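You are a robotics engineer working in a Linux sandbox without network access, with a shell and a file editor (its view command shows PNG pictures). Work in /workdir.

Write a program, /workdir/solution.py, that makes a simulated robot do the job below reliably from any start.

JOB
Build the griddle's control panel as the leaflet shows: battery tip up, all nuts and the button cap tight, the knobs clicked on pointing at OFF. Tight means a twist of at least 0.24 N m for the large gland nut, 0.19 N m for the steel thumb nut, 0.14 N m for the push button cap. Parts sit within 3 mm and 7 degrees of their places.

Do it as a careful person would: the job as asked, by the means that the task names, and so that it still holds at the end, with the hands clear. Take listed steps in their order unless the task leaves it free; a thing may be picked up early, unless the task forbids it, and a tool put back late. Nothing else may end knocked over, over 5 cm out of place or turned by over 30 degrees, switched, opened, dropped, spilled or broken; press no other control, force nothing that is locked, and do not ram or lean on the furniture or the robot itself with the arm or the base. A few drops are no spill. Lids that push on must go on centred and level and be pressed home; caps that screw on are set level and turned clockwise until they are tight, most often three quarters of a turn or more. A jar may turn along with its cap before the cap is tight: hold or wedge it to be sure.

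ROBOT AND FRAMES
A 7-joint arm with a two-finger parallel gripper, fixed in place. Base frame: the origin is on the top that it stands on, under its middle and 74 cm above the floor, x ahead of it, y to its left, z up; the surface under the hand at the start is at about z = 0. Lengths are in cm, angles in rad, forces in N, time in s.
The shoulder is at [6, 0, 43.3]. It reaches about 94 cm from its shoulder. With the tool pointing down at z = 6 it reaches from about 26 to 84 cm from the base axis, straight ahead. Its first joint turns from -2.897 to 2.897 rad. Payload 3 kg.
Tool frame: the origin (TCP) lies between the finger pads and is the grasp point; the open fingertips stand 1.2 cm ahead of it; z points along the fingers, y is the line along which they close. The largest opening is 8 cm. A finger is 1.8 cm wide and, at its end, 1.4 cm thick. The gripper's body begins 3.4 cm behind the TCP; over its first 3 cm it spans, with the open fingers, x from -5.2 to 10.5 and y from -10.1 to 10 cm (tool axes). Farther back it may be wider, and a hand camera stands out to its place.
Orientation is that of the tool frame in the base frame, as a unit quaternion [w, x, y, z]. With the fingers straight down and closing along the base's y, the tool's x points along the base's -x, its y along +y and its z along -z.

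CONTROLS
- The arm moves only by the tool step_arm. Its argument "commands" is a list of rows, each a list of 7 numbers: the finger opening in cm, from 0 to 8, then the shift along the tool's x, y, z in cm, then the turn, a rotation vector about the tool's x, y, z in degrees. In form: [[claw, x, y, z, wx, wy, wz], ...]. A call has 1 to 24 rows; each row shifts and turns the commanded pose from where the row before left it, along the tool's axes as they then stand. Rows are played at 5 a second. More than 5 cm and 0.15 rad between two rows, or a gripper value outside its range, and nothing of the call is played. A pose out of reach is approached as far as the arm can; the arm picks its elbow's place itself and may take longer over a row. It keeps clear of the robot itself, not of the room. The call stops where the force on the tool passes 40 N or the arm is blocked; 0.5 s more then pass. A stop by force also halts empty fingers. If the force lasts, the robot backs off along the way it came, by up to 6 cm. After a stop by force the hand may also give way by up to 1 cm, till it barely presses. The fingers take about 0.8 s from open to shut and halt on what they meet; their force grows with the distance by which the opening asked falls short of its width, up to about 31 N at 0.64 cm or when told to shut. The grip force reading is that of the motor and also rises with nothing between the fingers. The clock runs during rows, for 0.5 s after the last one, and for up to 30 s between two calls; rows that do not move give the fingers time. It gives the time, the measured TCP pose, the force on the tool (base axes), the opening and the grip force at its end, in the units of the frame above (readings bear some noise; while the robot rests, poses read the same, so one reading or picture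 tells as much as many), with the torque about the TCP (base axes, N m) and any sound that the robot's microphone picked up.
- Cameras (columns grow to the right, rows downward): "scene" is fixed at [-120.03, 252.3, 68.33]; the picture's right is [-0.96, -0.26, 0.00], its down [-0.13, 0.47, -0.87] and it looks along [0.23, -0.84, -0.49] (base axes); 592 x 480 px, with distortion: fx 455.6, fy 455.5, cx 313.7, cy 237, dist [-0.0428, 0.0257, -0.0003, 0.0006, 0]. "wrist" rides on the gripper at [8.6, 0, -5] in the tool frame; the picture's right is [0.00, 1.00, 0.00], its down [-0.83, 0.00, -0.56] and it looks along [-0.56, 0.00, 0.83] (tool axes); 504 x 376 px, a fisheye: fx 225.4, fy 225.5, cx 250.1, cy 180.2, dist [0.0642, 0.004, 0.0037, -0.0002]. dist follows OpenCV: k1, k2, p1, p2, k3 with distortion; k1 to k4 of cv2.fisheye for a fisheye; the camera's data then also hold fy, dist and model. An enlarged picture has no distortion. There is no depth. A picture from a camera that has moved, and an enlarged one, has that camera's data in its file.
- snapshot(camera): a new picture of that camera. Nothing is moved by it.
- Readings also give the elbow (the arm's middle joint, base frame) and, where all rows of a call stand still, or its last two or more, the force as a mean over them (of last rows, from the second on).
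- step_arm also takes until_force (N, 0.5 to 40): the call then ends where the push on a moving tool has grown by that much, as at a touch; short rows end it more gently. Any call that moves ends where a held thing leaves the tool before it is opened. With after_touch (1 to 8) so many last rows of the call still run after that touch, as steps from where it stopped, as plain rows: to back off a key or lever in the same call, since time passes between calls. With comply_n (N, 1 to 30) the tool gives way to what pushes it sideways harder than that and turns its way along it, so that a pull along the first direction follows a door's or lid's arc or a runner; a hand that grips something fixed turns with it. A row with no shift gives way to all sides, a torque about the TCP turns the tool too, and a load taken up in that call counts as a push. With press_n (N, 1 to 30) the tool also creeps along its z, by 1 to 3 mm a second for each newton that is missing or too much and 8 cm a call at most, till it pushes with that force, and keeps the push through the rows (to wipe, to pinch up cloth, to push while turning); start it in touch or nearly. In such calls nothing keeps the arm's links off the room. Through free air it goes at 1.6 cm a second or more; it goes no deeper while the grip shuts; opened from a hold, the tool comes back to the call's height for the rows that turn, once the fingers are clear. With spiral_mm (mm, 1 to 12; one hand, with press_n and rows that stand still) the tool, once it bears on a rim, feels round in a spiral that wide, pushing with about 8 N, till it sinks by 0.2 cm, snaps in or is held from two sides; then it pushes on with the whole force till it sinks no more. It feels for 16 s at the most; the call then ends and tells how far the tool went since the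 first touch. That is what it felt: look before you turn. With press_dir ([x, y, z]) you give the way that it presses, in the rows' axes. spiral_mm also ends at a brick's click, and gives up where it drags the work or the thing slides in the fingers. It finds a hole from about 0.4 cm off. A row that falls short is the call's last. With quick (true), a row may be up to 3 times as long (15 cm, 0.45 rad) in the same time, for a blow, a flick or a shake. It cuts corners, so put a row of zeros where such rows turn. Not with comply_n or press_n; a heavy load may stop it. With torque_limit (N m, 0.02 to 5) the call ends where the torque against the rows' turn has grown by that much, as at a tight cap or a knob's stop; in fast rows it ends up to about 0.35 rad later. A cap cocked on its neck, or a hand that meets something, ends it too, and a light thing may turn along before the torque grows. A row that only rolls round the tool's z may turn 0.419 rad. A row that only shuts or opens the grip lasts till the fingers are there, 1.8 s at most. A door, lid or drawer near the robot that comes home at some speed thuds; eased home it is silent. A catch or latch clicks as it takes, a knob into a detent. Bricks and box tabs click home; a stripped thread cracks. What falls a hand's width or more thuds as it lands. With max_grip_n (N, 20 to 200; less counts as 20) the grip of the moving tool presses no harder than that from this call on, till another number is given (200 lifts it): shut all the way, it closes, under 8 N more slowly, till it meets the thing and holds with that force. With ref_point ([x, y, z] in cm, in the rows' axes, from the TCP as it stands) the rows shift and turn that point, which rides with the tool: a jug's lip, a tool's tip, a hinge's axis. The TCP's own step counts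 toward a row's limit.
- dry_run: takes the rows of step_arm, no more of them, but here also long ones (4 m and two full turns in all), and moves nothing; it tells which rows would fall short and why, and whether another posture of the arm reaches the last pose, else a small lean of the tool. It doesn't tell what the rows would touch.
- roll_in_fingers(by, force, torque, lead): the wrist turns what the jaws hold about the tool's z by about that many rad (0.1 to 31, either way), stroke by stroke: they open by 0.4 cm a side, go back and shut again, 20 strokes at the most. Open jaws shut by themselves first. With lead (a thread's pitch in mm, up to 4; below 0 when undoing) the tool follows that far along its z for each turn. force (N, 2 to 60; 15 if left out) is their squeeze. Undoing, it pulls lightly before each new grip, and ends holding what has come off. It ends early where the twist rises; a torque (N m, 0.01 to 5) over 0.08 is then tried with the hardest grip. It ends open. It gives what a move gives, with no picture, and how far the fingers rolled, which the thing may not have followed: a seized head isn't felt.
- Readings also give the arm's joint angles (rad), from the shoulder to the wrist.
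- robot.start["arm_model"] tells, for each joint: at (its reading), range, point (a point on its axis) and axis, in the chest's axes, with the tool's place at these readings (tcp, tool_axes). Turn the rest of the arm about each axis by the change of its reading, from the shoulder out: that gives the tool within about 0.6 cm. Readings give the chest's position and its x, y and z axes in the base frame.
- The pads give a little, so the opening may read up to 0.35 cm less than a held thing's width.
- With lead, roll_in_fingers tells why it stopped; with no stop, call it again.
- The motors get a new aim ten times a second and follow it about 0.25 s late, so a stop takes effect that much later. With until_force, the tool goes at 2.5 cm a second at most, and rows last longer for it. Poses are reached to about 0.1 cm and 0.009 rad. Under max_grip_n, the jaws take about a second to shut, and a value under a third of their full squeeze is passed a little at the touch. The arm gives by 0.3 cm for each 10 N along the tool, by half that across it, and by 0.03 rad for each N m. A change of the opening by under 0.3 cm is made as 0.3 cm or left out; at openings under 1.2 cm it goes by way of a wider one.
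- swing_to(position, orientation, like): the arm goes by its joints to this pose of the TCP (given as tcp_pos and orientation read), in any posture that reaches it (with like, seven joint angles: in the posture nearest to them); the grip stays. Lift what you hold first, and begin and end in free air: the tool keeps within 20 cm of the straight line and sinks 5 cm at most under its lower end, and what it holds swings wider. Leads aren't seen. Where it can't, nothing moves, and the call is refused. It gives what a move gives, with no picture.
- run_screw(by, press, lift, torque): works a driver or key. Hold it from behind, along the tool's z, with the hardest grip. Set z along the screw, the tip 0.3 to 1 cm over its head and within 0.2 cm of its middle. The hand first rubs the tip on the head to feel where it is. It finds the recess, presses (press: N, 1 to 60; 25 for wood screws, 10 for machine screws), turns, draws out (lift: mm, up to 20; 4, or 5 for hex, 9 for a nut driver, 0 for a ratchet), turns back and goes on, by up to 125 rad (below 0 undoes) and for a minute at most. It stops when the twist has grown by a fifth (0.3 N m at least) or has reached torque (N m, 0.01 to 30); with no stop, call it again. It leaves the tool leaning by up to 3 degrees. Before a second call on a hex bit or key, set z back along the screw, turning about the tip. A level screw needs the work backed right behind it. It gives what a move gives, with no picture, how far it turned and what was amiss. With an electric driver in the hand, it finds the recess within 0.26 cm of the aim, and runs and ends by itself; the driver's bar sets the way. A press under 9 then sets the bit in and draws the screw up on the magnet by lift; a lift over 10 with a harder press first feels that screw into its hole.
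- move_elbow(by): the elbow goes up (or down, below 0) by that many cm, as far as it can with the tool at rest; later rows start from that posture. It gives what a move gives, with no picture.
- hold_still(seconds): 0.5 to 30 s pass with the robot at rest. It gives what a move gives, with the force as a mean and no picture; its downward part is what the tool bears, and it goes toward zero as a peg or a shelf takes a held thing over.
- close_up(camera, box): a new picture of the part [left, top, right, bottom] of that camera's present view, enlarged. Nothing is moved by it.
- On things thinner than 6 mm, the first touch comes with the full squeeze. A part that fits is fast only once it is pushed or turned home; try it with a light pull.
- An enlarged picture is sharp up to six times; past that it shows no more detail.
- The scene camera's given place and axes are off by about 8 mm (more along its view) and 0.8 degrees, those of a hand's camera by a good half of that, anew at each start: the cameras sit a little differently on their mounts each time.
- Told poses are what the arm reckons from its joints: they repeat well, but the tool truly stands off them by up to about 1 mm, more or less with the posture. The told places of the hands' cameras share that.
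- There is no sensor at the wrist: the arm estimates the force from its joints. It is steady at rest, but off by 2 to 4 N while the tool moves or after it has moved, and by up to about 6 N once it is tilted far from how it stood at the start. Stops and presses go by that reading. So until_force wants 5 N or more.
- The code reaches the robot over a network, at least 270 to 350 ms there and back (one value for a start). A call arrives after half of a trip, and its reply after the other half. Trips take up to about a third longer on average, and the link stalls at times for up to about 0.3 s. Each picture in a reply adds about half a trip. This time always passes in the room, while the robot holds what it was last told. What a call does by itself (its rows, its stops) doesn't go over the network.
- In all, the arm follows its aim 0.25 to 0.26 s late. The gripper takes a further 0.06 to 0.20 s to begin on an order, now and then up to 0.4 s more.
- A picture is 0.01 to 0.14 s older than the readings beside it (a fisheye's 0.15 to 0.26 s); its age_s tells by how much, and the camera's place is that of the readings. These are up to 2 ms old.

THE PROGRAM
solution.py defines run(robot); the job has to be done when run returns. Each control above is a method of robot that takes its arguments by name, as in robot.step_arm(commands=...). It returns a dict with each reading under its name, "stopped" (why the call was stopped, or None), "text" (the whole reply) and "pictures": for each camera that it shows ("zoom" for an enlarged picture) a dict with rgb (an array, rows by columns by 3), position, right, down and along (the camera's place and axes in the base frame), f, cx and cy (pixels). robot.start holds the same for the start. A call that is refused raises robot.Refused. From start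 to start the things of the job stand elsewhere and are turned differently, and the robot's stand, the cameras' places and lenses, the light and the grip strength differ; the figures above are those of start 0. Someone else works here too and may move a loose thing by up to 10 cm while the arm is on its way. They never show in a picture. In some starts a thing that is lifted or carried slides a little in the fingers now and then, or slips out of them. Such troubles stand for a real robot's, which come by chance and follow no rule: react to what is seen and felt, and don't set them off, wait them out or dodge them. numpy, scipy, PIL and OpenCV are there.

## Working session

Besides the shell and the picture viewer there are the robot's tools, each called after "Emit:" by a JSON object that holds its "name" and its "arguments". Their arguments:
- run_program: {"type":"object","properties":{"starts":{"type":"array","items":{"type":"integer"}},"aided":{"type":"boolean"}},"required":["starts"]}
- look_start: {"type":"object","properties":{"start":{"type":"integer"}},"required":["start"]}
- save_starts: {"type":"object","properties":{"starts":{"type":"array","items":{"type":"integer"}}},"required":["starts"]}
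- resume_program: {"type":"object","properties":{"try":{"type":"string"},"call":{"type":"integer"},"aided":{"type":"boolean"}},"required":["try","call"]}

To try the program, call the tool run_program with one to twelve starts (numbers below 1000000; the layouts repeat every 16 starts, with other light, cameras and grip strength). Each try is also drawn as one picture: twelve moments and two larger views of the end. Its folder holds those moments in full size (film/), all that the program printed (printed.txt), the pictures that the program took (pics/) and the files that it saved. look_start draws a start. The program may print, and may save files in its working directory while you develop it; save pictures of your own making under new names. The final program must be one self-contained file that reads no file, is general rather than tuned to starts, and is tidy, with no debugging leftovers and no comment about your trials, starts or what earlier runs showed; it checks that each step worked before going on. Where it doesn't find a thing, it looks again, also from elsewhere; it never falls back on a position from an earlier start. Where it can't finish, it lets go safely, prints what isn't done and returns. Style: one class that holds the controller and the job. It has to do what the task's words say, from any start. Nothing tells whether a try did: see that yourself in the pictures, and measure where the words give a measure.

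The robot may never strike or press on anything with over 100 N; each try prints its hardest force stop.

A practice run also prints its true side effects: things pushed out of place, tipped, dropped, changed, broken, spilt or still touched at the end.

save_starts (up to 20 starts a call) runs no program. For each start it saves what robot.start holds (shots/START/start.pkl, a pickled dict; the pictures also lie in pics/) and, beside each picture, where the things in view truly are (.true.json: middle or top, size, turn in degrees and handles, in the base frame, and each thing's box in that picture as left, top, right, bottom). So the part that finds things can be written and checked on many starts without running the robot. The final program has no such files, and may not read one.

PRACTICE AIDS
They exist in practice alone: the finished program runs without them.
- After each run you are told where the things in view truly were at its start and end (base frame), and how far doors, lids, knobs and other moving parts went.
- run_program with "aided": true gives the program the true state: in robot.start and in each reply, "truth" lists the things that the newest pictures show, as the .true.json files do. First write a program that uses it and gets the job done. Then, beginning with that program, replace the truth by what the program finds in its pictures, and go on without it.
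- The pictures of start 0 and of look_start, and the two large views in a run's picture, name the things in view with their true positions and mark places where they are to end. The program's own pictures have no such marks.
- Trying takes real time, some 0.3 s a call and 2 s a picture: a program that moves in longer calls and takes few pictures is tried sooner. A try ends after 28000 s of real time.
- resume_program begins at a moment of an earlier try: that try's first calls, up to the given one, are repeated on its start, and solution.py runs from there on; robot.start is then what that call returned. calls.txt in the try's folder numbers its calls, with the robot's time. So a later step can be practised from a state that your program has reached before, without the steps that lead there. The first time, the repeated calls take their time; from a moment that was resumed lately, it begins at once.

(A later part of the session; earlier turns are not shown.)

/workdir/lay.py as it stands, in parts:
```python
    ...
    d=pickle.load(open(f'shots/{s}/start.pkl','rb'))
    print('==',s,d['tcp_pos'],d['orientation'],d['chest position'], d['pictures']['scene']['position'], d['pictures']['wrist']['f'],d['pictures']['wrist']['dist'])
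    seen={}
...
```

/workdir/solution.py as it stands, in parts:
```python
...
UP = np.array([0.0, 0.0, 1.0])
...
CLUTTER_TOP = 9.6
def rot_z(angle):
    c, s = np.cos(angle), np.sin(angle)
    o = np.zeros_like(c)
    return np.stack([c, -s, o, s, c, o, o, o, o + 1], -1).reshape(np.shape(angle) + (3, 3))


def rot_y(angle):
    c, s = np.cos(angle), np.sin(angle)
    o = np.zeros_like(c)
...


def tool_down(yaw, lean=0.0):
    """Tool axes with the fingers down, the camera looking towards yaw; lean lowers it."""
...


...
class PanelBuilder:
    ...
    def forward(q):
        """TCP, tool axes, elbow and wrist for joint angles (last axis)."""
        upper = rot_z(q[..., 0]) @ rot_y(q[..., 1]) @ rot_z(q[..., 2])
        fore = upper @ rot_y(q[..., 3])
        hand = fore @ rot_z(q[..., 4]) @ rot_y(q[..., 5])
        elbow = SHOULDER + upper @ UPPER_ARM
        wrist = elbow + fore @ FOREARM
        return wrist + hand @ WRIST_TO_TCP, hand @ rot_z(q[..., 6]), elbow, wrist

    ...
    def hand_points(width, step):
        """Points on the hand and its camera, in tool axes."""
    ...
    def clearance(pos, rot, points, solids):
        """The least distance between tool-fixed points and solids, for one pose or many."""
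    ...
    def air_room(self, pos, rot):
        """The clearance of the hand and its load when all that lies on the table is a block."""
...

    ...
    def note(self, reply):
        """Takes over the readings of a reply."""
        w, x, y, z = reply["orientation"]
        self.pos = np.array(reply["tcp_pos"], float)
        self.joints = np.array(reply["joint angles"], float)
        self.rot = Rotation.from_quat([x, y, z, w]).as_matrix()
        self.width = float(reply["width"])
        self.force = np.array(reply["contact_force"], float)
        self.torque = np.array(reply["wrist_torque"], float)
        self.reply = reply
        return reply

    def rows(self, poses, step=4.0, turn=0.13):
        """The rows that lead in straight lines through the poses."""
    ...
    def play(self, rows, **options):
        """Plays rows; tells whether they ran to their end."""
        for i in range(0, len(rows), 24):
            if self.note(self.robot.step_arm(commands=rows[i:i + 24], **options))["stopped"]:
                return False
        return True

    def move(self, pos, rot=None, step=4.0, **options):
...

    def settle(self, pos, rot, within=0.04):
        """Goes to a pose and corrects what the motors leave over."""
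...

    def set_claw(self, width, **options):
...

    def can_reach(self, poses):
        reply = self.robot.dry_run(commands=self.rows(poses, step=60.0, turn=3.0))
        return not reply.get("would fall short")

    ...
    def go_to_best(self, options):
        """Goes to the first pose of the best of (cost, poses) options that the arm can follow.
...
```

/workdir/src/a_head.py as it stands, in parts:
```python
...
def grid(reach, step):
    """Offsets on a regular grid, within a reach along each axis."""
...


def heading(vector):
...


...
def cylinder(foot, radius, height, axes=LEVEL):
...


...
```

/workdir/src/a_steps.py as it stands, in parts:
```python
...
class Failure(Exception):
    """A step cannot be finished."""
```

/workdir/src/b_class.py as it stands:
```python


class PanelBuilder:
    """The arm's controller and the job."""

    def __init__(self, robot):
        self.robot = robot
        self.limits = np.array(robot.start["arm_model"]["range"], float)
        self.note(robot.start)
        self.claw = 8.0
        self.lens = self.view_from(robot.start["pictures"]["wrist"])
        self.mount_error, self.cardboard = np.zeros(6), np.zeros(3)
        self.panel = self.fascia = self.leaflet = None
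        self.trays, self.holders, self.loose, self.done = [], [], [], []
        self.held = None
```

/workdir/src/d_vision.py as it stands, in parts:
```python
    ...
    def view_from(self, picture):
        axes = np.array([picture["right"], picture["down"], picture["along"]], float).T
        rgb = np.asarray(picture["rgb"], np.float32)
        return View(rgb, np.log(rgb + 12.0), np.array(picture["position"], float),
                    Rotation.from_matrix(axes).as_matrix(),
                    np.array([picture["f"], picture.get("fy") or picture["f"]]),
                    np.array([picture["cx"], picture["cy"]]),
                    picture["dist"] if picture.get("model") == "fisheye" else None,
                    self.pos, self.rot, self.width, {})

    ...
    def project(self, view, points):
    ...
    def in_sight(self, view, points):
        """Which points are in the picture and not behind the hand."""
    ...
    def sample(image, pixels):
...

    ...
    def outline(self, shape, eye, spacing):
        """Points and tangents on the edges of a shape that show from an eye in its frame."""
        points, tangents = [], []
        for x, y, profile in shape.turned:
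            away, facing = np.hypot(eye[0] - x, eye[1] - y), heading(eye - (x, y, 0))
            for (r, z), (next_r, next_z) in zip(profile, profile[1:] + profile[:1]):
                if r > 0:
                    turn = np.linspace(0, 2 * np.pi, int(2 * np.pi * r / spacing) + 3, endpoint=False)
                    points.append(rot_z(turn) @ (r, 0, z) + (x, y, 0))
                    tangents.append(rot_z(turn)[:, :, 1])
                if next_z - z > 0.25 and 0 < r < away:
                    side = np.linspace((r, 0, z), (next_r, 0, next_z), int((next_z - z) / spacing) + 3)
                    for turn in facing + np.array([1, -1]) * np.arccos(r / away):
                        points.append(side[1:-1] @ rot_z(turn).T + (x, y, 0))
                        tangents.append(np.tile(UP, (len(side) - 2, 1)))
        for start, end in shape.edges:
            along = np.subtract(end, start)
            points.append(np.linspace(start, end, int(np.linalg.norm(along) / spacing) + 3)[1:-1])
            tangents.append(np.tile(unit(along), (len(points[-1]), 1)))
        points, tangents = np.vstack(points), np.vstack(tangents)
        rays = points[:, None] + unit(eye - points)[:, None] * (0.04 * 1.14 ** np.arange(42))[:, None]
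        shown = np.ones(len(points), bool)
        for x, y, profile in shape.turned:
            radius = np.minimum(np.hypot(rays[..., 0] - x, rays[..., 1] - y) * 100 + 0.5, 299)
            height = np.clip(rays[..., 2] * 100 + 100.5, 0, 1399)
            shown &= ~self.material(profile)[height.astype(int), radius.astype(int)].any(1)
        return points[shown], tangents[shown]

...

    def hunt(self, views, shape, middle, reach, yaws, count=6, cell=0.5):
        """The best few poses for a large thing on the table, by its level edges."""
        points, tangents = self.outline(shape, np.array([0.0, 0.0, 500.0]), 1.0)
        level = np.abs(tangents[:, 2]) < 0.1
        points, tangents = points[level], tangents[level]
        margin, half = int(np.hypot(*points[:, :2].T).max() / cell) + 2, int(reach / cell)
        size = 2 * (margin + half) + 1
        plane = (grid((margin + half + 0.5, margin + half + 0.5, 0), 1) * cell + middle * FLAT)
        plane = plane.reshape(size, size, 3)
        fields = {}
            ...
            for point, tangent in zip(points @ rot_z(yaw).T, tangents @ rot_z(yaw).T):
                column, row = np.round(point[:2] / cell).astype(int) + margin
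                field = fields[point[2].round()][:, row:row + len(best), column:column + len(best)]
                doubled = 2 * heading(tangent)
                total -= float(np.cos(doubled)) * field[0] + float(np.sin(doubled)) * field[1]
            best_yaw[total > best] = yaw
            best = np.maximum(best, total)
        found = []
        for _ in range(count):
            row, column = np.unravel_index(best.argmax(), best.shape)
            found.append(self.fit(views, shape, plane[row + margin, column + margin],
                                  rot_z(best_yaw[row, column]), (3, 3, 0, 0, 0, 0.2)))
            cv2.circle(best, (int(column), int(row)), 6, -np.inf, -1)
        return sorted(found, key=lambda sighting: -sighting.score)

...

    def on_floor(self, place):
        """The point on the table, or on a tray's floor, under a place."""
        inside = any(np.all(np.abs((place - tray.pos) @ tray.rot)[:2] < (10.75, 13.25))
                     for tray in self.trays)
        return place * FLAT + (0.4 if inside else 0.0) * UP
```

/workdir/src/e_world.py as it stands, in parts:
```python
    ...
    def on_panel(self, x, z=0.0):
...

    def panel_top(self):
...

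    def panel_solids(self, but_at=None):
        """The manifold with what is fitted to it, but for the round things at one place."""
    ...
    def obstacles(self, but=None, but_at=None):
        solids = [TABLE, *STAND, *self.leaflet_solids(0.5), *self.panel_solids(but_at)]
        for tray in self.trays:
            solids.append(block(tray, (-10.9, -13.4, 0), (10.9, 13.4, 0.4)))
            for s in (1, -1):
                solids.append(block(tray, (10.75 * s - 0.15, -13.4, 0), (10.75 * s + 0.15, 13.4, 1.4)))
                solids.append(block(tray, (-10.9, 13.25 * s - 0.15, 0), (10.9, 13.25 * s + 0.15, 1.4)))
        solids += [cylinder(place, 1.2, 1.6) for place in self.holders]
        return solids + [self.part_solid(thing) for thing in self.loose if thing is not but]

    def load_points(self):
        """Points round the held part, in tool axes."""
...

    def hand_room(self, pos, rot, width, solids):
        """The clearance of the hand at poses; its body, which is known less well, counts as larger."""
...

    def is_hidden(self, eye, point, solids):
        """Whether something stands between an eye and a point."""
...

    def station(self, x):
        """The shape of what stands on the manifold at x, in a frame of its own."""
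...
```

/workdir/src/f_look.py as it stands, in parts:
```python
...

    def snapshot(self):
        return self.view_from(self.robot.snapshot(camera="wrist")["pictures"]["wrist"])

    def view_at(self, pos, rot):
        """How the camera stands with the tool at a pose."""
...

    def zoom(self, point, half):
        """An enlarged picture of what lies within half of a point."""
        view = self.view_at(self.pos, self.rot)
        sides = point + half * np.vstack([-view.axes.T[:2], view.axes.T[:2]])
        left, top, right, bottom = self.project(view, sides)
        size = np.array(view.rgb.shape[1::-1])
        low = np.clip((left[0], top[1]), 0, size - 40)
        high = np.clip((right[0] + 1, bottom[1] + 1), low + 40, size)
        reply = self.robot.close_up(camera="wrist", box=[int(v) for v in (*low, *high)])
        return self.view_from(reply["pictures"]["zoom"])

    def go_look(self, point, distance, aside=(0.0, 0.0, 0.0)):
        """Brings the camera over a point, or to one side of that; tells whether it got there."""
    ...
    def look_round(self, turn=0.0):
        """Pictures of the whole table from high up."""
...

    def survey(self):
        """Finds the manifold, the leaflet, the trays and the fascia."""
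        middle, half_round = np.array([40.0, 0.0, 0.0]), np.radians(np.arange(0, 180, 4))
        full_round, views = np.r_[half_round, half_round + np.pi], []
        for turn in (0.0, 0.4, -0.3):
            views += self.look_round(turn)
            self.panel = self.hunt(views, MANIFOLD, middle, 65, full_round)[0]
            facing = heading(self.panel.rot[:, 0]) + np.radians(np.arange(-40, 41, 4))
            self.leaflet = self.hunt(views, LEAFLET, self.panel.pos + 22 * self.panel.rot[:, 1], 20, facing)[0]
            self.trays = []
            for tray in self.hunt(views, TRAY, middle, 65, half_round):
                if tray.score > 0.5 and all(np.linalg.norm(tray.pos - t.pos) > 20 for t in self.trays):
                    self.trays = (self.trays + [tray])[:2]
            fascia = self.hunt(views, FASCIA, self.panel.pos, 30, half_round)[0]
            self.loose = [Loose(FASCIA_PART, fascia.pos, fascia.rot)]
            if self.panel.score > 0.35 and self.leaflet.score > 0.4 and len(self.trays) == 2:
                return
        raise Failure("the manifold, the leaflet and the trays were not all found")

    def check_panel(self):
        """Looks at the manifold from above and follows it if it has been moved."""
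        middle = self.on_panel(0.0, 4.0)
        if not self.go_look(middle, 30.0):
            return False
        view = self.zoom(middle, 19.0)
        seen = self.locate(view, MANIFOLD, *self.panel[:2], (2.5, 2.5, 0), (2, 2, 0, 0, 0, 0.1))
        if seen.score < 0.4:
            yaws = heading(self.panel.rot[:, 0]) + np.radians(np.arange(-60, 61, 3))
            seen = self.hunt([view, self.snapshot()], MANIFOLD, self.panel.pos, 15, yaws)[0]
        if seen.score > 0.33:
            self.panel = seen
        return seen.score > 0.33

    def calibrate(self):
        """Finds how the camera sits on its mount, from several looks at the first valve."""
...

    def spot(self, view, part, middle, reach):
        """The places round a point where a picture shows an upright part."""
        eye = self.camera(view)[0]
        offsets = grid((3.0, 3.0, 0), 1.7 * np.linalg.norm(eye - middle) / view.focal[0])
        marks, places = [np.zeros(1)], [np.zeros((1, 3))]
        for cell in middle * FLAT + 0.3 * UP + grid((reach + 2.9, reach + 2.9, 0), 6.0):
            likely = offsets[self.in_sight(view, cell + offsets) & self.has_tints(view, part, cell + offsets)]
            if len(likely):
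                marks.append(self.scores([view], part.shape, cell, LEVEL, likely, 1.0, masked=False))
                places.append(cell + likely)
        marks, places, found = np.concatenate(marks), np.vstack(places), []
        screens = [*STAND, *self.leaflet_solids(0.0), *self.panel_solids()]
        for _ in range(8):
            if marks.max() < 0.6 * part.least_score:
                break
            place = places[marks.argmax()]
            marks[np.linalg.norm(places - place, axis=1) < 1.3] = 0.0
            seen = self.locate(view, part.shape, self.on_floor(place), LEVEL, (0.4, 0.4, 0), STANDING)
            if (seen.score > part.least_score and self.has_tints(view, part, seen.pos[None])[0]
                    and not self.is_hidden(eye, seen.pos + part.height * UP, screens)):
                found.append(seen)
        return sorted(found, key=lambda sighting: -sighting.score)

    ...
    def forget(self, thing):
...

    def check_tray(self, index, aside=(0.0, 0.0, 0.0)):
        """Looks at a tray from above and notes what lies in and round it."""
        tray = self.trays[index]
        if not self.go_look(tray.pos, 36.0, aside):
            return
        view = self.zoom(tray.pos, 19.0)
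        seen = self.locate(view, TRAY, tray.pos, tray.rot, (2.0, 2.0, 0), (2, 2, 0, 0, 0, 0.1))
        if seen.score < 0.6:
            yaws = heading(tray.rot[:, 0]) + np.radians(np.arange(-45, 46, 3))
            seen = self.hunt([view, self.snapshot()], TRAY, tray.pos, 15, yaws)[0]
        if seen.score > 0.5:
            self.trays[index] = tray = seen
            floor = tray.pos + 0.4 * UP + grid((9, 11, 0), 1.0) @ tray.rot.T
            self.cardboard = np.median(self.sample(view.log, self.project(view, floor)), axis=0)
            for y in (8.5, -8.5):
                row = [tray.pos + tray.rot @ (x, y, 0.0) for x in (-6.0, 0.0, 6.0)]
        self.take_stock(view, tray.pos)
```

```bash
cd /workdir; python - <<'E'
p='src/f_look.py'; s=open(p).read()
s=s.replace('''            for y in (8.5, -8.5):
                row = [tray.pos + tray.rot @ (x, y, 0.0) for x in (-6.0, 0.0, 6.0)]
''','')
s=s.replace('''            facing = heading(self.panel.rot[:, 0]) + np.radians(np.arange(-40, 41, 4))
            self.leaflet = self.hunt(views, LEAFLET, self.panel.pos + 22 * self.panel.rot[:, 1], 20, facing)[0]
            self.trays = []
            for tray in self.hunt(views, TRAY, middle, 65, half_round):
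                if tray.score > 0.5 and all(np.linalg.norm(tray.pos - t.pos) > 20 for t in self.trays):
                    self.trays = (self.trays + [tray])[:2]
            fascia = self.hunt(views, FASCIA, self.panel.pos, 30, half_round)[0]
            self.loose = [Loose(FASCIA_PART, fascia.pos, fascia.rot)]
            if self.panel.score > 0.35 and self.leaflet.score > 0.4 and len(self.trays) == 2:
                return
''','''            self.leaflet = self.hunt_beside(views, LEAFLET, 0.0, 22.0)
            self.trays = [self.hunt_beside(views, TRAY, x, 5.0) for x in (-30.0, 30.0)]
            fascia = self.hunt_beside(views, FASCIA, 0.0, 15.0)
            self.loose = [Loose(FASCIA_PART, fascia.pos, fascia.rot)]
            if self.panel.score > 0.35 and min(s.score for s in (self.leaflet, fascia, *self.trays)) > 0.45:
                return
''')
s=s.replace('''        middle, half_round = np.array([40.0, 0.0, 0.0]), np.radians(np.arange(0, 180, 4))
        full_round, views = np.r_[half_round, half_round + np.pi], []
''','''        views = []
''').replace("self.hunt(views, MANIFOLD, middle, 65, full_round)[0]","self.hunt(views, MANIFOLD, np.array([40.0, 0.0, 0.0]), 60, np.radians(np.arange(0, 360, 4)))")
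s=s.replace('''    def survey(self):''','''    def hunt_beside(self, views, shape, x, y):
        """Finds a thing that lies roughly in line with the manifold, on one side of it."""
        yaws = heading(self.panel.rot[:, 0]) + np.radians(np.arange(-48, 49, 4))
        return self.hunt(views, shape, self.panel.pos + self.panel.rot @ (x, y, 0.0), 22, yaws)

    def survey(self):''')
s=s.replace("15, yaws)[0]","15, yaws)")
s=s.replace('''    def check_tray(self, index''','''    def check_leaflet(self):
        """Follows the leaflet if the camera shows that it has been moved."""
        corners = self.leaflet.pos + grid((18.0, 0, 0), 6.0) @ self.leaflet.rot.T
        if self.in_sight(self.view_at(self.pos, self.rot), corners).mean() < 0.4:
            return
        view = self.snapshot()
        seen = self.fit([view], LEAFLET, *self.leaflet[:2], (1, 1, 0, 0, 0, 0.05))
        if seen.score < 0.3:
            seen = self.hunt_beside(self.look_round(), LEAFLET, 0.0, 22.0)
        if seen.score > 0.3:
            self.leaflet = seen

    def check_tray(self, index''')
s=s.replace('''        self.take_stock(view, tray.pos)
''','''        self.take_stock(view, tray.pos)
        self.check_leaflet()

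    def check_fascia(self):
        """Looks at the loose fascia from above and notes where it lies and which way round."""
        for thing in [thing for thing in self.loose if thing.part is FASCIA_PART]:
            if not self.go_look(thing.pos, 32.0):
                return
            view = self.zoom(thing.pos, 20.0)
            yaws = heading(thing.rot[:, 0]) + np.radians(np.arange(0, 360, 3))
            seen = self.hunt([view], FASCIA, thing.pos, 12, yaws)
            ways = [seen.rot, seen.rot @ rot_z(np.pi)]
            word = np.array([IGNITER, -2.15, 1.4]) + grid((1.7, 0.35, 0), 0.1)
            redness = [np.mean(self.sample(view.log, self.project(view, seen.pos + word @ way.T)) @ (1, 0, -1))
                       for way in ways]
            seen = self.fit([view], FASCIA, seen.pos, ways[np.argmax(redness)], (1, 1, 0, 0, 0, 0.05))
            if seen.score > FASCIA_PART.least_score:
                self.forget(thing)
                self.loose.append(Loose(FASCIA_PART, seen.pos, seen.rot))
            self.check_leaflet()

    def find(self, part):
        """Looks for a loose part, from other sides if need be; gives the one nearest the arm."""
        for aside in ((0.0, 0.0, 0.0), (9.0, 4.0, 0.0), (-4.0, -9.0, 0.0), (-7.0, 7.0, 0.0)):
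            if part is FASCIA_PART:
                self.check_fascia()
            else:
                self.check_tray(int(any(step.part is FASCIA_PART for step in self.done)), aside)
            known = [thing for thing in self.loose if thing.part is part]
            if known:
                return min(known, key=lambda thing: np.linalg.norm(thing.pos - self.panel.pos))
        raise Failure(f"no {part.name} was found")
''')
open(p,'w').write(s)

p='src/d_vision.py'; s=open(p).read()
i=s.index("    def spot(self"); j=s.index("    def on_floor")
s=s[:i]+s[j:]
s=s.replace("shown = np.ones(len(points), bool)","shown = points[:, 2] > shape.floor")
s=s.replace('''yaws, count=6, cell=0.5):
        """The best few poses for a large thing on the table, by its level edges."""''','''yaws, cell=0.5):
        """The best pose for a large thing on the table, by its level edges."""''')
s=s.replace("for _ in range(count):\n            row, column","for _ in range(5):\n            row, column")
s=s.replace("return sorted(found, key=lambda sighting: -sighting.score)","return max(found, key=lambda sighting: sighting.score)")
open(p,'w').write(s)

p='src/e_world.py'; s=open(p).read()
s=s.replace("solids += [cylinder(place, 1.2, 1.6) for place in self.holders]","solids += [cylinder(tray.pos + tray.rot @ (x, 8.5, 0.0), 1.2, 1.6)\n                   for tray in self.trays[:1] for x in (-6.0, 0.0, 6.0)]")
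open(p,'w').write(s)
p='src/b_class.py'; s=open(p).read()
s=s.replace("self.trays, self.holders, self.loose, self.done = [], [], [], []","self.trays, self.loose, self.done = [], [], []").replace("self.panel = self.fascia = self.leaflet = None","self.panel = self.leaflet = None")
open(p,'w').write(s)
E
cat > src/g_hand.py <<'E'

    # ------------------------------------------------------------------ taking a part

    def lower(self, pos, rot=None, step=0.3, force=7.0):
        """Moves slowly to a pose; tells whether it got there without a touch."""
        return self.move(pos, rot, step, until_force=force)

    def rise(self):
        """Goes straight up till the hand and its load are over all that stands on the table."""
        for _ in range(4):
            points = np.vstack([self.hand_points(self.width, 2.0), self.load_points()])
            lowest = (self.pos + points @ self.rot.T)[:, 2].min()
            over_panel = self.clearance(self.pos * FLAT + 5.0 * UP, self.rot, points,
                                        self.panel_solids()) < 1.0
            need = (self.panel_top() + 1.5 if over_panel else CLUTTER_TOP + 0.8) - lowest
            if need < 0.3 or self.move(self.pos + need * UP, step=2.5):
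                return

    def grasps(self, thing, width):
        """Ways to take a part, as (cost, poses), in groups from the plainest to the most awkward."""
        part, solids = thing.part, self.obstacles(but=thing)
        yaws = heading(thing.rot[:, 0]) + np.arange(0, 2 * np.pi, np.pi / (1 if part is FASCIA_PART else 12))
        screens = [solid for solid in solids if solid.centre[2] + solid.half[2] > 3.0]
        for leans, shifts in (((0.0,), (0.0,)), ((0.0,), (-0.25, 0.25)), ((-0.17, 0.17), (0.0,)),
                              ((-0.35, 0.35), (0.0,)), ((-0.55, -0.75), (0.0,))):
            ways = []
            for rank, grip in enumerate(part.grips):
                for lean in leans:
                    for shift in shifts:
                        for yaw in yaws:
                            rot = tool_down(yaw, lean)
                            pos = thing.pos + rot_z(yaw) @ (shift, 0, 0) - 0.6 * rot[:, 2] * FLAT
                            pos = pos + (grip - 1.2 + 1.2 * np.cos(lean) + 0.9 * abs(np.sin(lean))) * UP
                            over = pos + 1.7 * UP
                            back = over - rot[:, 2] * max(CLUTTER_TOP + 2.4 - over[2], 2.0) / np.cos(lean)
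                            while self.air_room(back, rot) < 0.5 and back[2] < 25:
                                back = back - rot[:, 2]
                            ways.append((0.7 * rank, [(back, rot), (over, rot), (pos, rot)]))
            rots = np.array([poses[0][1] for _, poses in ways])
            back, over, pos = (np.array([poses[k][0] for _, poses in ways]) for k in range(3))
            room = self.hand_room(pos, rots, width, solids)
            for path in np.linspace(over, back, 5):
                room[room > 0.05] = np.minimum(room, 9.0)[room > 0.05] if not (room > 0.05).any() else np.minimum(
                    room[room > 0.05], self.hand_room(path[room > 0.05], rots[room > 0.05], width, solids))
            yield [(cost + 4.0 * max(0.6 - gap, 0.0)
                    + 3.0 * self.is_hidden(self.view_at(*poses[0]).pos, thing.pos + part.height * UP, screens), poses)
                   for (cost, poses), gap in zip(ways, room) if gap > 0.05]

    def look_closely(self, thing):
        """Finds a loose part exactly; gives None if it is not there any more."""
        part = thing.part
        if part is FASCIA_PART:
            view = self.zoom(thing.pos + 1.4 * UP, 10.0)
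            seen = self.locate(view, FASCIA, thing.pos, thing.rot, (0.8, 0.8, 0), (1, 1, 0, 0, 0, 0.03))
        else:
            view = self.zoom(thing.pos + part.height / 2 * UP, max(3.5, 0.6 * part.height))
            seen = self.locate(view, part.shape, thing.pos, thing.rot, (0.8, 0.8, 0), STANDING)
        self.forget(thing)
        if seen.score < 0.6 * part.least_score:
            return None
        self.loose.append(Loose(part, seen.pos, seen.rot))
        return self.loose[-1]

    def take(self, thing):
        """Picks a part up; tells whether the hand holds it."""
        part = thing.part
        width = min(2 * part.radius + 1.0, 8.0)
        poses = next(filter(None, map(self.go_to_best, self.grasps(thing, width))), None)
        if poses is None:
            raise Failure(f"the hand cannot get at the {part.name}")
        self.set_claw(width)
        seen = self.look_closely(thing)
        if seen is None or np.linalg.norm(seen.pos - thing.pos) > 0.4:
            return False
        back, over, pos = (pos + seen.pos - thing.pos for pos, _ in poses)
        rot = (seen.rot @ thing.rot.T) @ poses[0][1]
        reached = self.lower(over, rot, 0.5) and self.lower(pos, rot)
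        if reached:
            self.set_claw(0.0)
            self.note(self.robot.hold_still(seconds=0.5))
        self.forget(seen)
        if reached and self.grips(part):
            self.held = Loose(part, (seen.pos - self.pos) @ self.rot, self.rot.T @ seen.rot)
        else:
            self.set_claw(width)
        self.play(self.rows([(over, rot), (back, rot)], 2.0))
        self.rise()
        return self.still_holds()

    def grips(self, part):
        return -0.6 < self.width - 2 * part.radius < 0.3

    def still_holds(self):
        if self.held is not None and not self.grips(self.held.part):
            self.held = None
        return self.held is not None

    # ------------------------------------------------------------------ bringing it to its place

    def tool_for(self, foot, axes):
        """The tool pose that puts the held part at a pose."""
        rot = axes @ self.held.rot.T
        return foot - rot @ self.held.pos, rot

    def go_over(self, step):
        """Brings the held part over its place; gives the axes that it is to have there."""
        part, solids = step.part, self.obstacles(but_at=step.x)
        place, options = self.on_panel(step.x), []
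        gap = max(step.mouth + 2.5 + part.radius, self.panel_top() + 1.2)
        for turn in np.arange(0, 2 * np.pi, np.pi / 12) if part is not FASCIA_PART else (0.0,):
            axes = self.panel.rot @ rot_z(turn)
            poses = [self.tool_for(place + z * UP, axes) for z in (gap, step.seat + 0.6)]
            room = self.hand_room(*poses[1], 2 * part.radius + 1.0, solids)
            hidden = self.is_hidden(self.view_at(*poses[0]).pos, place + step.mouth * UP, solids)
            if room > 0.1:
                options.append((4.0 * max(0.6 - room, 0.0) + 3.0 * hidden, poses))
        poses = self.go_to_best(options)
        return None if poses is None else poses[0][1] @ self.held.rot

    def look_at_held(self):
        """Finds exactly how the part sits in the fingers."""
        part = self.held.part
        foot, axes = self.pos + self.rot @ self.held.pos, self.rot @ self.held.rot
        view = self.zoom(foot + axes[:, 2] * part.height / 2, max(2.0 + 0.3 * part.radius, 0.55 * part.height))
        axes = self.rot @ rot_y(np.arctan2(self.held.rot[0, 2], self.held.rot[2, 2]))
        seen = self.locate(view, part.shape, foot, axes, (0.2, 0.2, 0.6), (0.1, 0.1, 0.3, 0.01, 0.03, 0))
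        if seen.score > 0.25:
            self.held = self.held._replace(pos=(seen.pos - self.pos) @ self.rot)
        return seen.score > 0.25

    def look_at_place(self, step):
        """Finds exactly where the held part has to go."""
        place = self.on_panel(step.x)
        view = self.zoom(place + (step.mouth - 1.0) * UP, 3.2)
        seen = self.locate(view, self.station(step.x), place, LEVEL, (0.8, 0.8, 0), STANDING)
        return seen.pos if seen.score > 0.25 else None
E
cat > dev/harness.py <<'E'

import pickle, base64, time as _time, zlib
np.set_printoptions(precision=2, suppress=True, linewidth=220)
PARTS = {p.name: p for p in (*SMALL_PARTS, FASCIA_PART)}
SHAPE_NAMES = {id(v): k for k, v in list(globals().items()) if isinstance(v, Shape)}

class Spy:
    def __init__(s, robot, n=0):
        s.r, s.start, s.Refused, s.n = robot, robot.start, robot.Refused, n
        s.f = open('log.txt', 'w'); s.truth = []; s.pics = []; s.t = 0
    def log(s, *a): print(*a, file=s.f, flush=True)
    def __getattr__(s, name):
        def call(**k):
            d = {a: (np.round(b, 2).tolist() if a in ('position',) else b) for a, b in k.items() if a not in ('commands', 'like', 'orientation', 'camera')}
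            if 'commands' in k:
                c = np.array(k['commands']); d['rows'] = len(c); d['claw'] = round(c[-1, 0], 2); d['sum'] = c[:, 1:].sum(0).round(2).tolist()
            try: o = getattr(s.r, name)(**k)
            except s.Refused as e:
                s.log('   REFUSED', name, d, str(e)[:200]); raise
            s.n += 1; s.t = o.get('time', s.t)
            if 'tcp_pos' in o and name not in ('snapshot', 'close_up', 'dry_run'):
                s.log('  #%d t%.0f' % (s.n, s.t), name, d, '->', np.array(o['tcp_pos']), 'F', np.array(o['contact_force']).round(1), 'T', np.array(o['wrist_torque']), 'w', o['width'], 'g', o['grasp_force'], ('STOP ' + str(o['stopped'])) if o['stopped'] else '', {a: b for a, b in o.items() if a not in KNOWN} or '')
            else: s.log('  #%d' % s.n, name, d if name != 'dry_run' else o.get('would fall short'))
            if 'truth' in o and o.get('pictures'): s.truth = o['truth']
            return o
        return call
KNOWN = {'stopped', 'text', 'time', 'tcp_pos', 'orientation', 'contact_force', 'wrist_torque', 'width', 'grasp_force', 'joint angles', 'elbow', 'chest position', 'chest axes', 'pictures', 'truth'}

class Dev(PanelBuilder):
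    depth = 0
    def log(s, *a): s.robot.log(*a)
    def view_from(s, picture):
        v = super().view_from(picture); v.fields['n'] = s.robot.n
        if s.robot.n and hasattr(s, 'mount_error'):
            p = dict(picture); p['rgb'] = cv2.imencode('.png', p['rgb'])[1]
            pickle.dump(dict(pic=p, pos=s.pos, rot=s.rot, width=s.width, state=s.state(), truth=s.robot.truth), open('v%03d.pkl' % s.robot.n, 'wb'))
        return v
    def state(s):
        d = {k: v for k, v in s.__dict__.items() if k not in ('robot', 'reply', 'lens', 'depth', 'fits')}
        def enc(x):
            if isinstance(x, Loose): return ('L', x.part.name, x.pos, x.rot)
            if isinstance(x, Step): return ('S', STEPS.index(x) if x in STEPS else [(t.part.name, t.x) for t in STEPS].index((x.part.name, x.x)))
            if isinstance(x, Sighting): return ('G', *x)
            if isinstance(x, list): return [enc(y) for y in x]
            return x
        d = {k: enc(v) for k, v in d.items()}
        d['lens'] = tuple(s.lens._replace(rgb=None, log=None, fields={}))
        return d
    def restore(s, d):
        def dec(x):
            if isinstance(x, tuple) and x and isinstance(x[0], str):
                return Loose(PARTS[x[1]], *x[2:]) if x[0] == 'L' else STEPS[x[1]] if x[0] == 'S' else Sighting(*x[1:])
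            if isinstance(x, list): return [dec(y) for y in x]
            return x
        s.__dict__.update({k: dec(v) for k, v in d.items()})
        s.lens = View(*d['lens'])._replace(rgb=np.zeros((376, 504, 3), np.float32))
    def checkpoint(s, tag=''):
        pickle.dump(s.state(), open('c%03d.pkl' % s.robot.n, 'wb')); s.log('CHECKPOINT', s.robot.n, tag)
    def show(s, kind, view, shape, pos, seen):
        name = SHAPE_NAMES.get(id(shape), 'station')
        if not hasattr(s, 'fits'): s.fits = []
        s.fits.append((view.fields.get('n'), name, tuple(shape), seen.pos, seen.rot, seen.score, s.mount_error.copy()))
        s.log('     %s %s v%s score %.2f' % (kind, name, view.fields.get('n'), seen.score), seen.pos, 'd', seen.pos - pos, 'yaw %.1f tilt %.1f' % (np.degrees(heading(seen.rot[:, 0])), np.degrees(np.arccos(np.clip(seen.rot[2, 2], -1, 1)))))
    def locate(s, view, shape, pos, rot, *a, **k):
        s.depth += 1; seen = super().locate(view, shape, pos, rot, *a, **k); s.depth -= 1
        if not s.depth: s.show('locate', view, shape, pos, seen)
        return seen
    def fit(s, views, shape, pos, rot, *a, **k):
        seen = super().fit(views, shape, pos, rot, *a, **k)
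        if not s.depth: s.show('fit', views[0], shape, pos, seen)
        return seen
    def hunt(s, views, shape, middle, *a, **k):
        s.depth += 1; seen = super().hunt(views, shape, middle, *a, **k); s.depth -= 1
        s.show('hunt', views[0], shape, middle, seen); return seen
    def spot(s, view, part, *a, **k):
        s.depth += 1; found = super().spot(view, part, *a, **k); s.depth -= 1
        for seen in found: s.show('spot', view, part.shape, seen.pos, seen)
        return found
    def take_stock(s, *a, **k):
        s.depth += 1; super().take_stock(*a, **k); s.depth -= 1
        s.log('   stock:', '; '.join('%s %s' % (t.part.name, t.pos.round(1)) for t in s.loose))

def _traced(name):
    def f(s, *a, **k):
        t0 = _time.process_time(); s.log('>', name, *[(x.part.name, getattr(x, 'x', None) if isinstance(x, Step) else x.pos) if isinstance(x, (Step, Loose)) else x.name if isinstance(x, Part) else '' for x in a])
        r = getattr(PanelBuilder, name)(s, *a, **k)
        s.log('<', name, r if isinstance(r, (bool, np.bool_, float, str, type(None))) else '', 'cpu %.1f' % (_time.process_time() - t0), ('held', s.held.pos, s.held.rot[:, 2]) if s.held else ''); return r
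    return f
for _n in TRACED:
    if hasattr(PanelBuilder, _n): setattr(Dev, _n, _traced(_n))

def run(robot):
    spy = Spy(robot, RESUME[0] if RESUME else 0)
    if RESUME:
        a = Dev.__new__(Dev); a.robot = spy; a.restore(pickle.loads(zlib.decompress(base64.b64decode(RESUME[1]))))
        if 'tcp_pos' in robot.start: a.note(robot.start)
    else: a = Dev(spy)
    try: main(a)
    finally:
        pickle.dump(getattr(a, 'fits', []), open('fits.pkl', 'wb')); print('calls', spy.n, 'time %.0f' % spy.t, 'cpu %.0f' % _time.process_time())
E
cat > build.py <<'E'
"""build.py final | build.py MAIN.py [run_dir call]"""
import sys,glob,base64,zlib,re
src=''.join(open(f).read() for f in sorted(glob.glob('/workdir/src/[a-y]_*.py')))
if sys.argv[1]=='final':
    out=src+open('/workdir/src/z_run.py').read()
else:
    res=None
    if len(sys.argv)>2: res=(int(sys.argv[3]),base64.b64encode(zlib.compress(open('/workdir/runs/%s/c%03d.pkl'%(sys.argv[2],int(sys.argv[3])),'rb').read())).decode())
    T="survey check_panel calibrate find take go_over look_at_held look_at_place insert screw click let_go confirm put_down do_step check_fascia stand_up".split()
    out=src+'\nRESUME=%r\nTRACED=%r\n'%(res,T)+open('/workdir/dev/harness.py').read()+open(sys.argv[1]).read()
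open('/workdir/solution.py','w').write(out); compile(out,'solution.py','exec'); print(len(out.splitlines()),'lines')
E
cat > dev/e1.py <<'E'

def main(a):
    a.survey(); a.check_panel(); print(a.calibrate(), a.mount_error.round(3)); a.check_panel(); a.checkpoint('cal')
    for step in STEPS[:4]:
        for _ in range(3):
            if a.take(a.find(step.part)): break
        axes = a.go_over(step)
        a.look_at_held(); place = a.look_at_place(step); a.checkpoint('over')
        a.settle(*a.tool_for(place + (step.mouth + 0.5) * UP, axes))
        a.zoom(place + step.mouth * UP, 3.0)
        low = 0.8 if step.part is SPINDLE_PART else 3.9
        ok = a.lower(*a.tool_for(place + low * UP, axes), step=0.2)
        print(step.part.name, ok, 'foot', a.pos + a.rot @ a.held.pos - place, a.force)
        a.set_claw(2 * step.part.radius + 1.0); a.held = None; a.done.append(step)
        a.rise(); a.zoom(place + 6 * UP, 4.0); a.checkpoint('done')
E
python build.py dev/e1.py
```

```text
1236 lines
```

Emit:
{"name": "run_program", "arguments": {"starts": [1], "aided": true}}

```text
start 1: the program ran to its end; ended at 252 s after 143 calls; force stops 0; side effects: none; picture: runs/012_start1/film.png
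truly, at the start (base frame, cm): gas manifold middle [24.1, 25.6, 4.0], turned -80.0 degrees; black fascia panel middle [37.3, 25.0, 0.7], turned -92.0 degrees; brass valve spindle middle [38.0, 61.0, 4.1], turned -90.0 degrees; white seal bush middle [17.7, 55.3, 1.2], turned 140.0 degrees; chrome bezel middle [30.9, -1.4, 1.2], turned -23.0 degrees; brass valve spindle middle [38.0, 49.0, 4.1], turned -90.0 degrees; white seal bush middle [29.1, 46.9, 1.2], turned 44.0 degrees; chrome bezel middle [29.0, -9.5, 1.2], turned -90.0 degrees; red igniter battery middle [38.0, 55.0, 2.9], turned -90.0 degrees; large gland nut middle [22.4, 62.9, 1.3], turned -33.0 degrees; steel thumb nut middle [20.7, 1.5, 1.2], turned -90.0 degrees; burner knob middle [37.7, -0.5, 1.8], turned -90.0 degrees; large gland nut middle [21.9, 47.3, 1.3], turned -30.0 degrees; steel thumb nut middle [20.7, -4.7, 1.2], turned -90.0 degrees; burner knob middle [39.2, -13.5, 1.8], turned 3.0 degrees; push button cap middle [22.5, -13.8, 1.6], turned -161.0 degrees
truly, at the end (base frame, cm): gas manifold middle [24.1, 25.6, 4.0], turned -80.0 degrees; black fascia panel middle [37.3, 25.0, 0.7], turned -92.0 degrees; brass valve spindle middle [25.1, 18.5, 5.5], turned 116.0 degrees; white seal bush middle [25.1, 18.5, 4.6], turned 1.0 degrees; chrome bezel middle [30.9, -1.4, 1.2], turned -23.0 degrees; brass valve spindle middle [23.9, 25.6, 5.5], turned 55.0 degrees; white seal bush middle [23.9, 25.6, 4.6], turned -69.0 degrees; chrome bezel middle [29.0, -9.5, 1.2], turned -90.0 degrees; steel thumb nut middle [20.7, 1.5, 1.2], turned -90.0 degrees; burner knob middle [37.7, -0.5, 1.8], turned -90.0 degrees; large gland nut middle [21.8, 47.2, 1.3], turned -30.0 degrees; steel thumb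 nut middle [20.7, -4.7, 1.2], turned -90.0 degrees; burner knob middle [39.2, -13.5, 1.8], turned 3.0 degrees; push button cap middle [22.5, -13.8, 1.6], turned -161.0 degrees; knob tray middle [29.5, -5.0, 0.7], turned -90.0 degrees; control panel leaflet middle [56.4, 27.0, 13.3], turned -89.0 degrees
True [ 0.55  0.44  0.59 -0.    0.   -0.  ]
valve spindle False foot [-0.01  0.05  1.82] [ 0.2 -0.2  1.4]
valve spindle False foot [0.02 0.   1.85] [1.2 0.  0.4]
seal bush False foot [ 0.03 -0.06  4.55] [-0.8 -0.2  1.4]
seal bush True foot [-0.03  0.02  3.98] [ 0.1 -1.2  1.3]
calls 138 time 251 cpu 38
```

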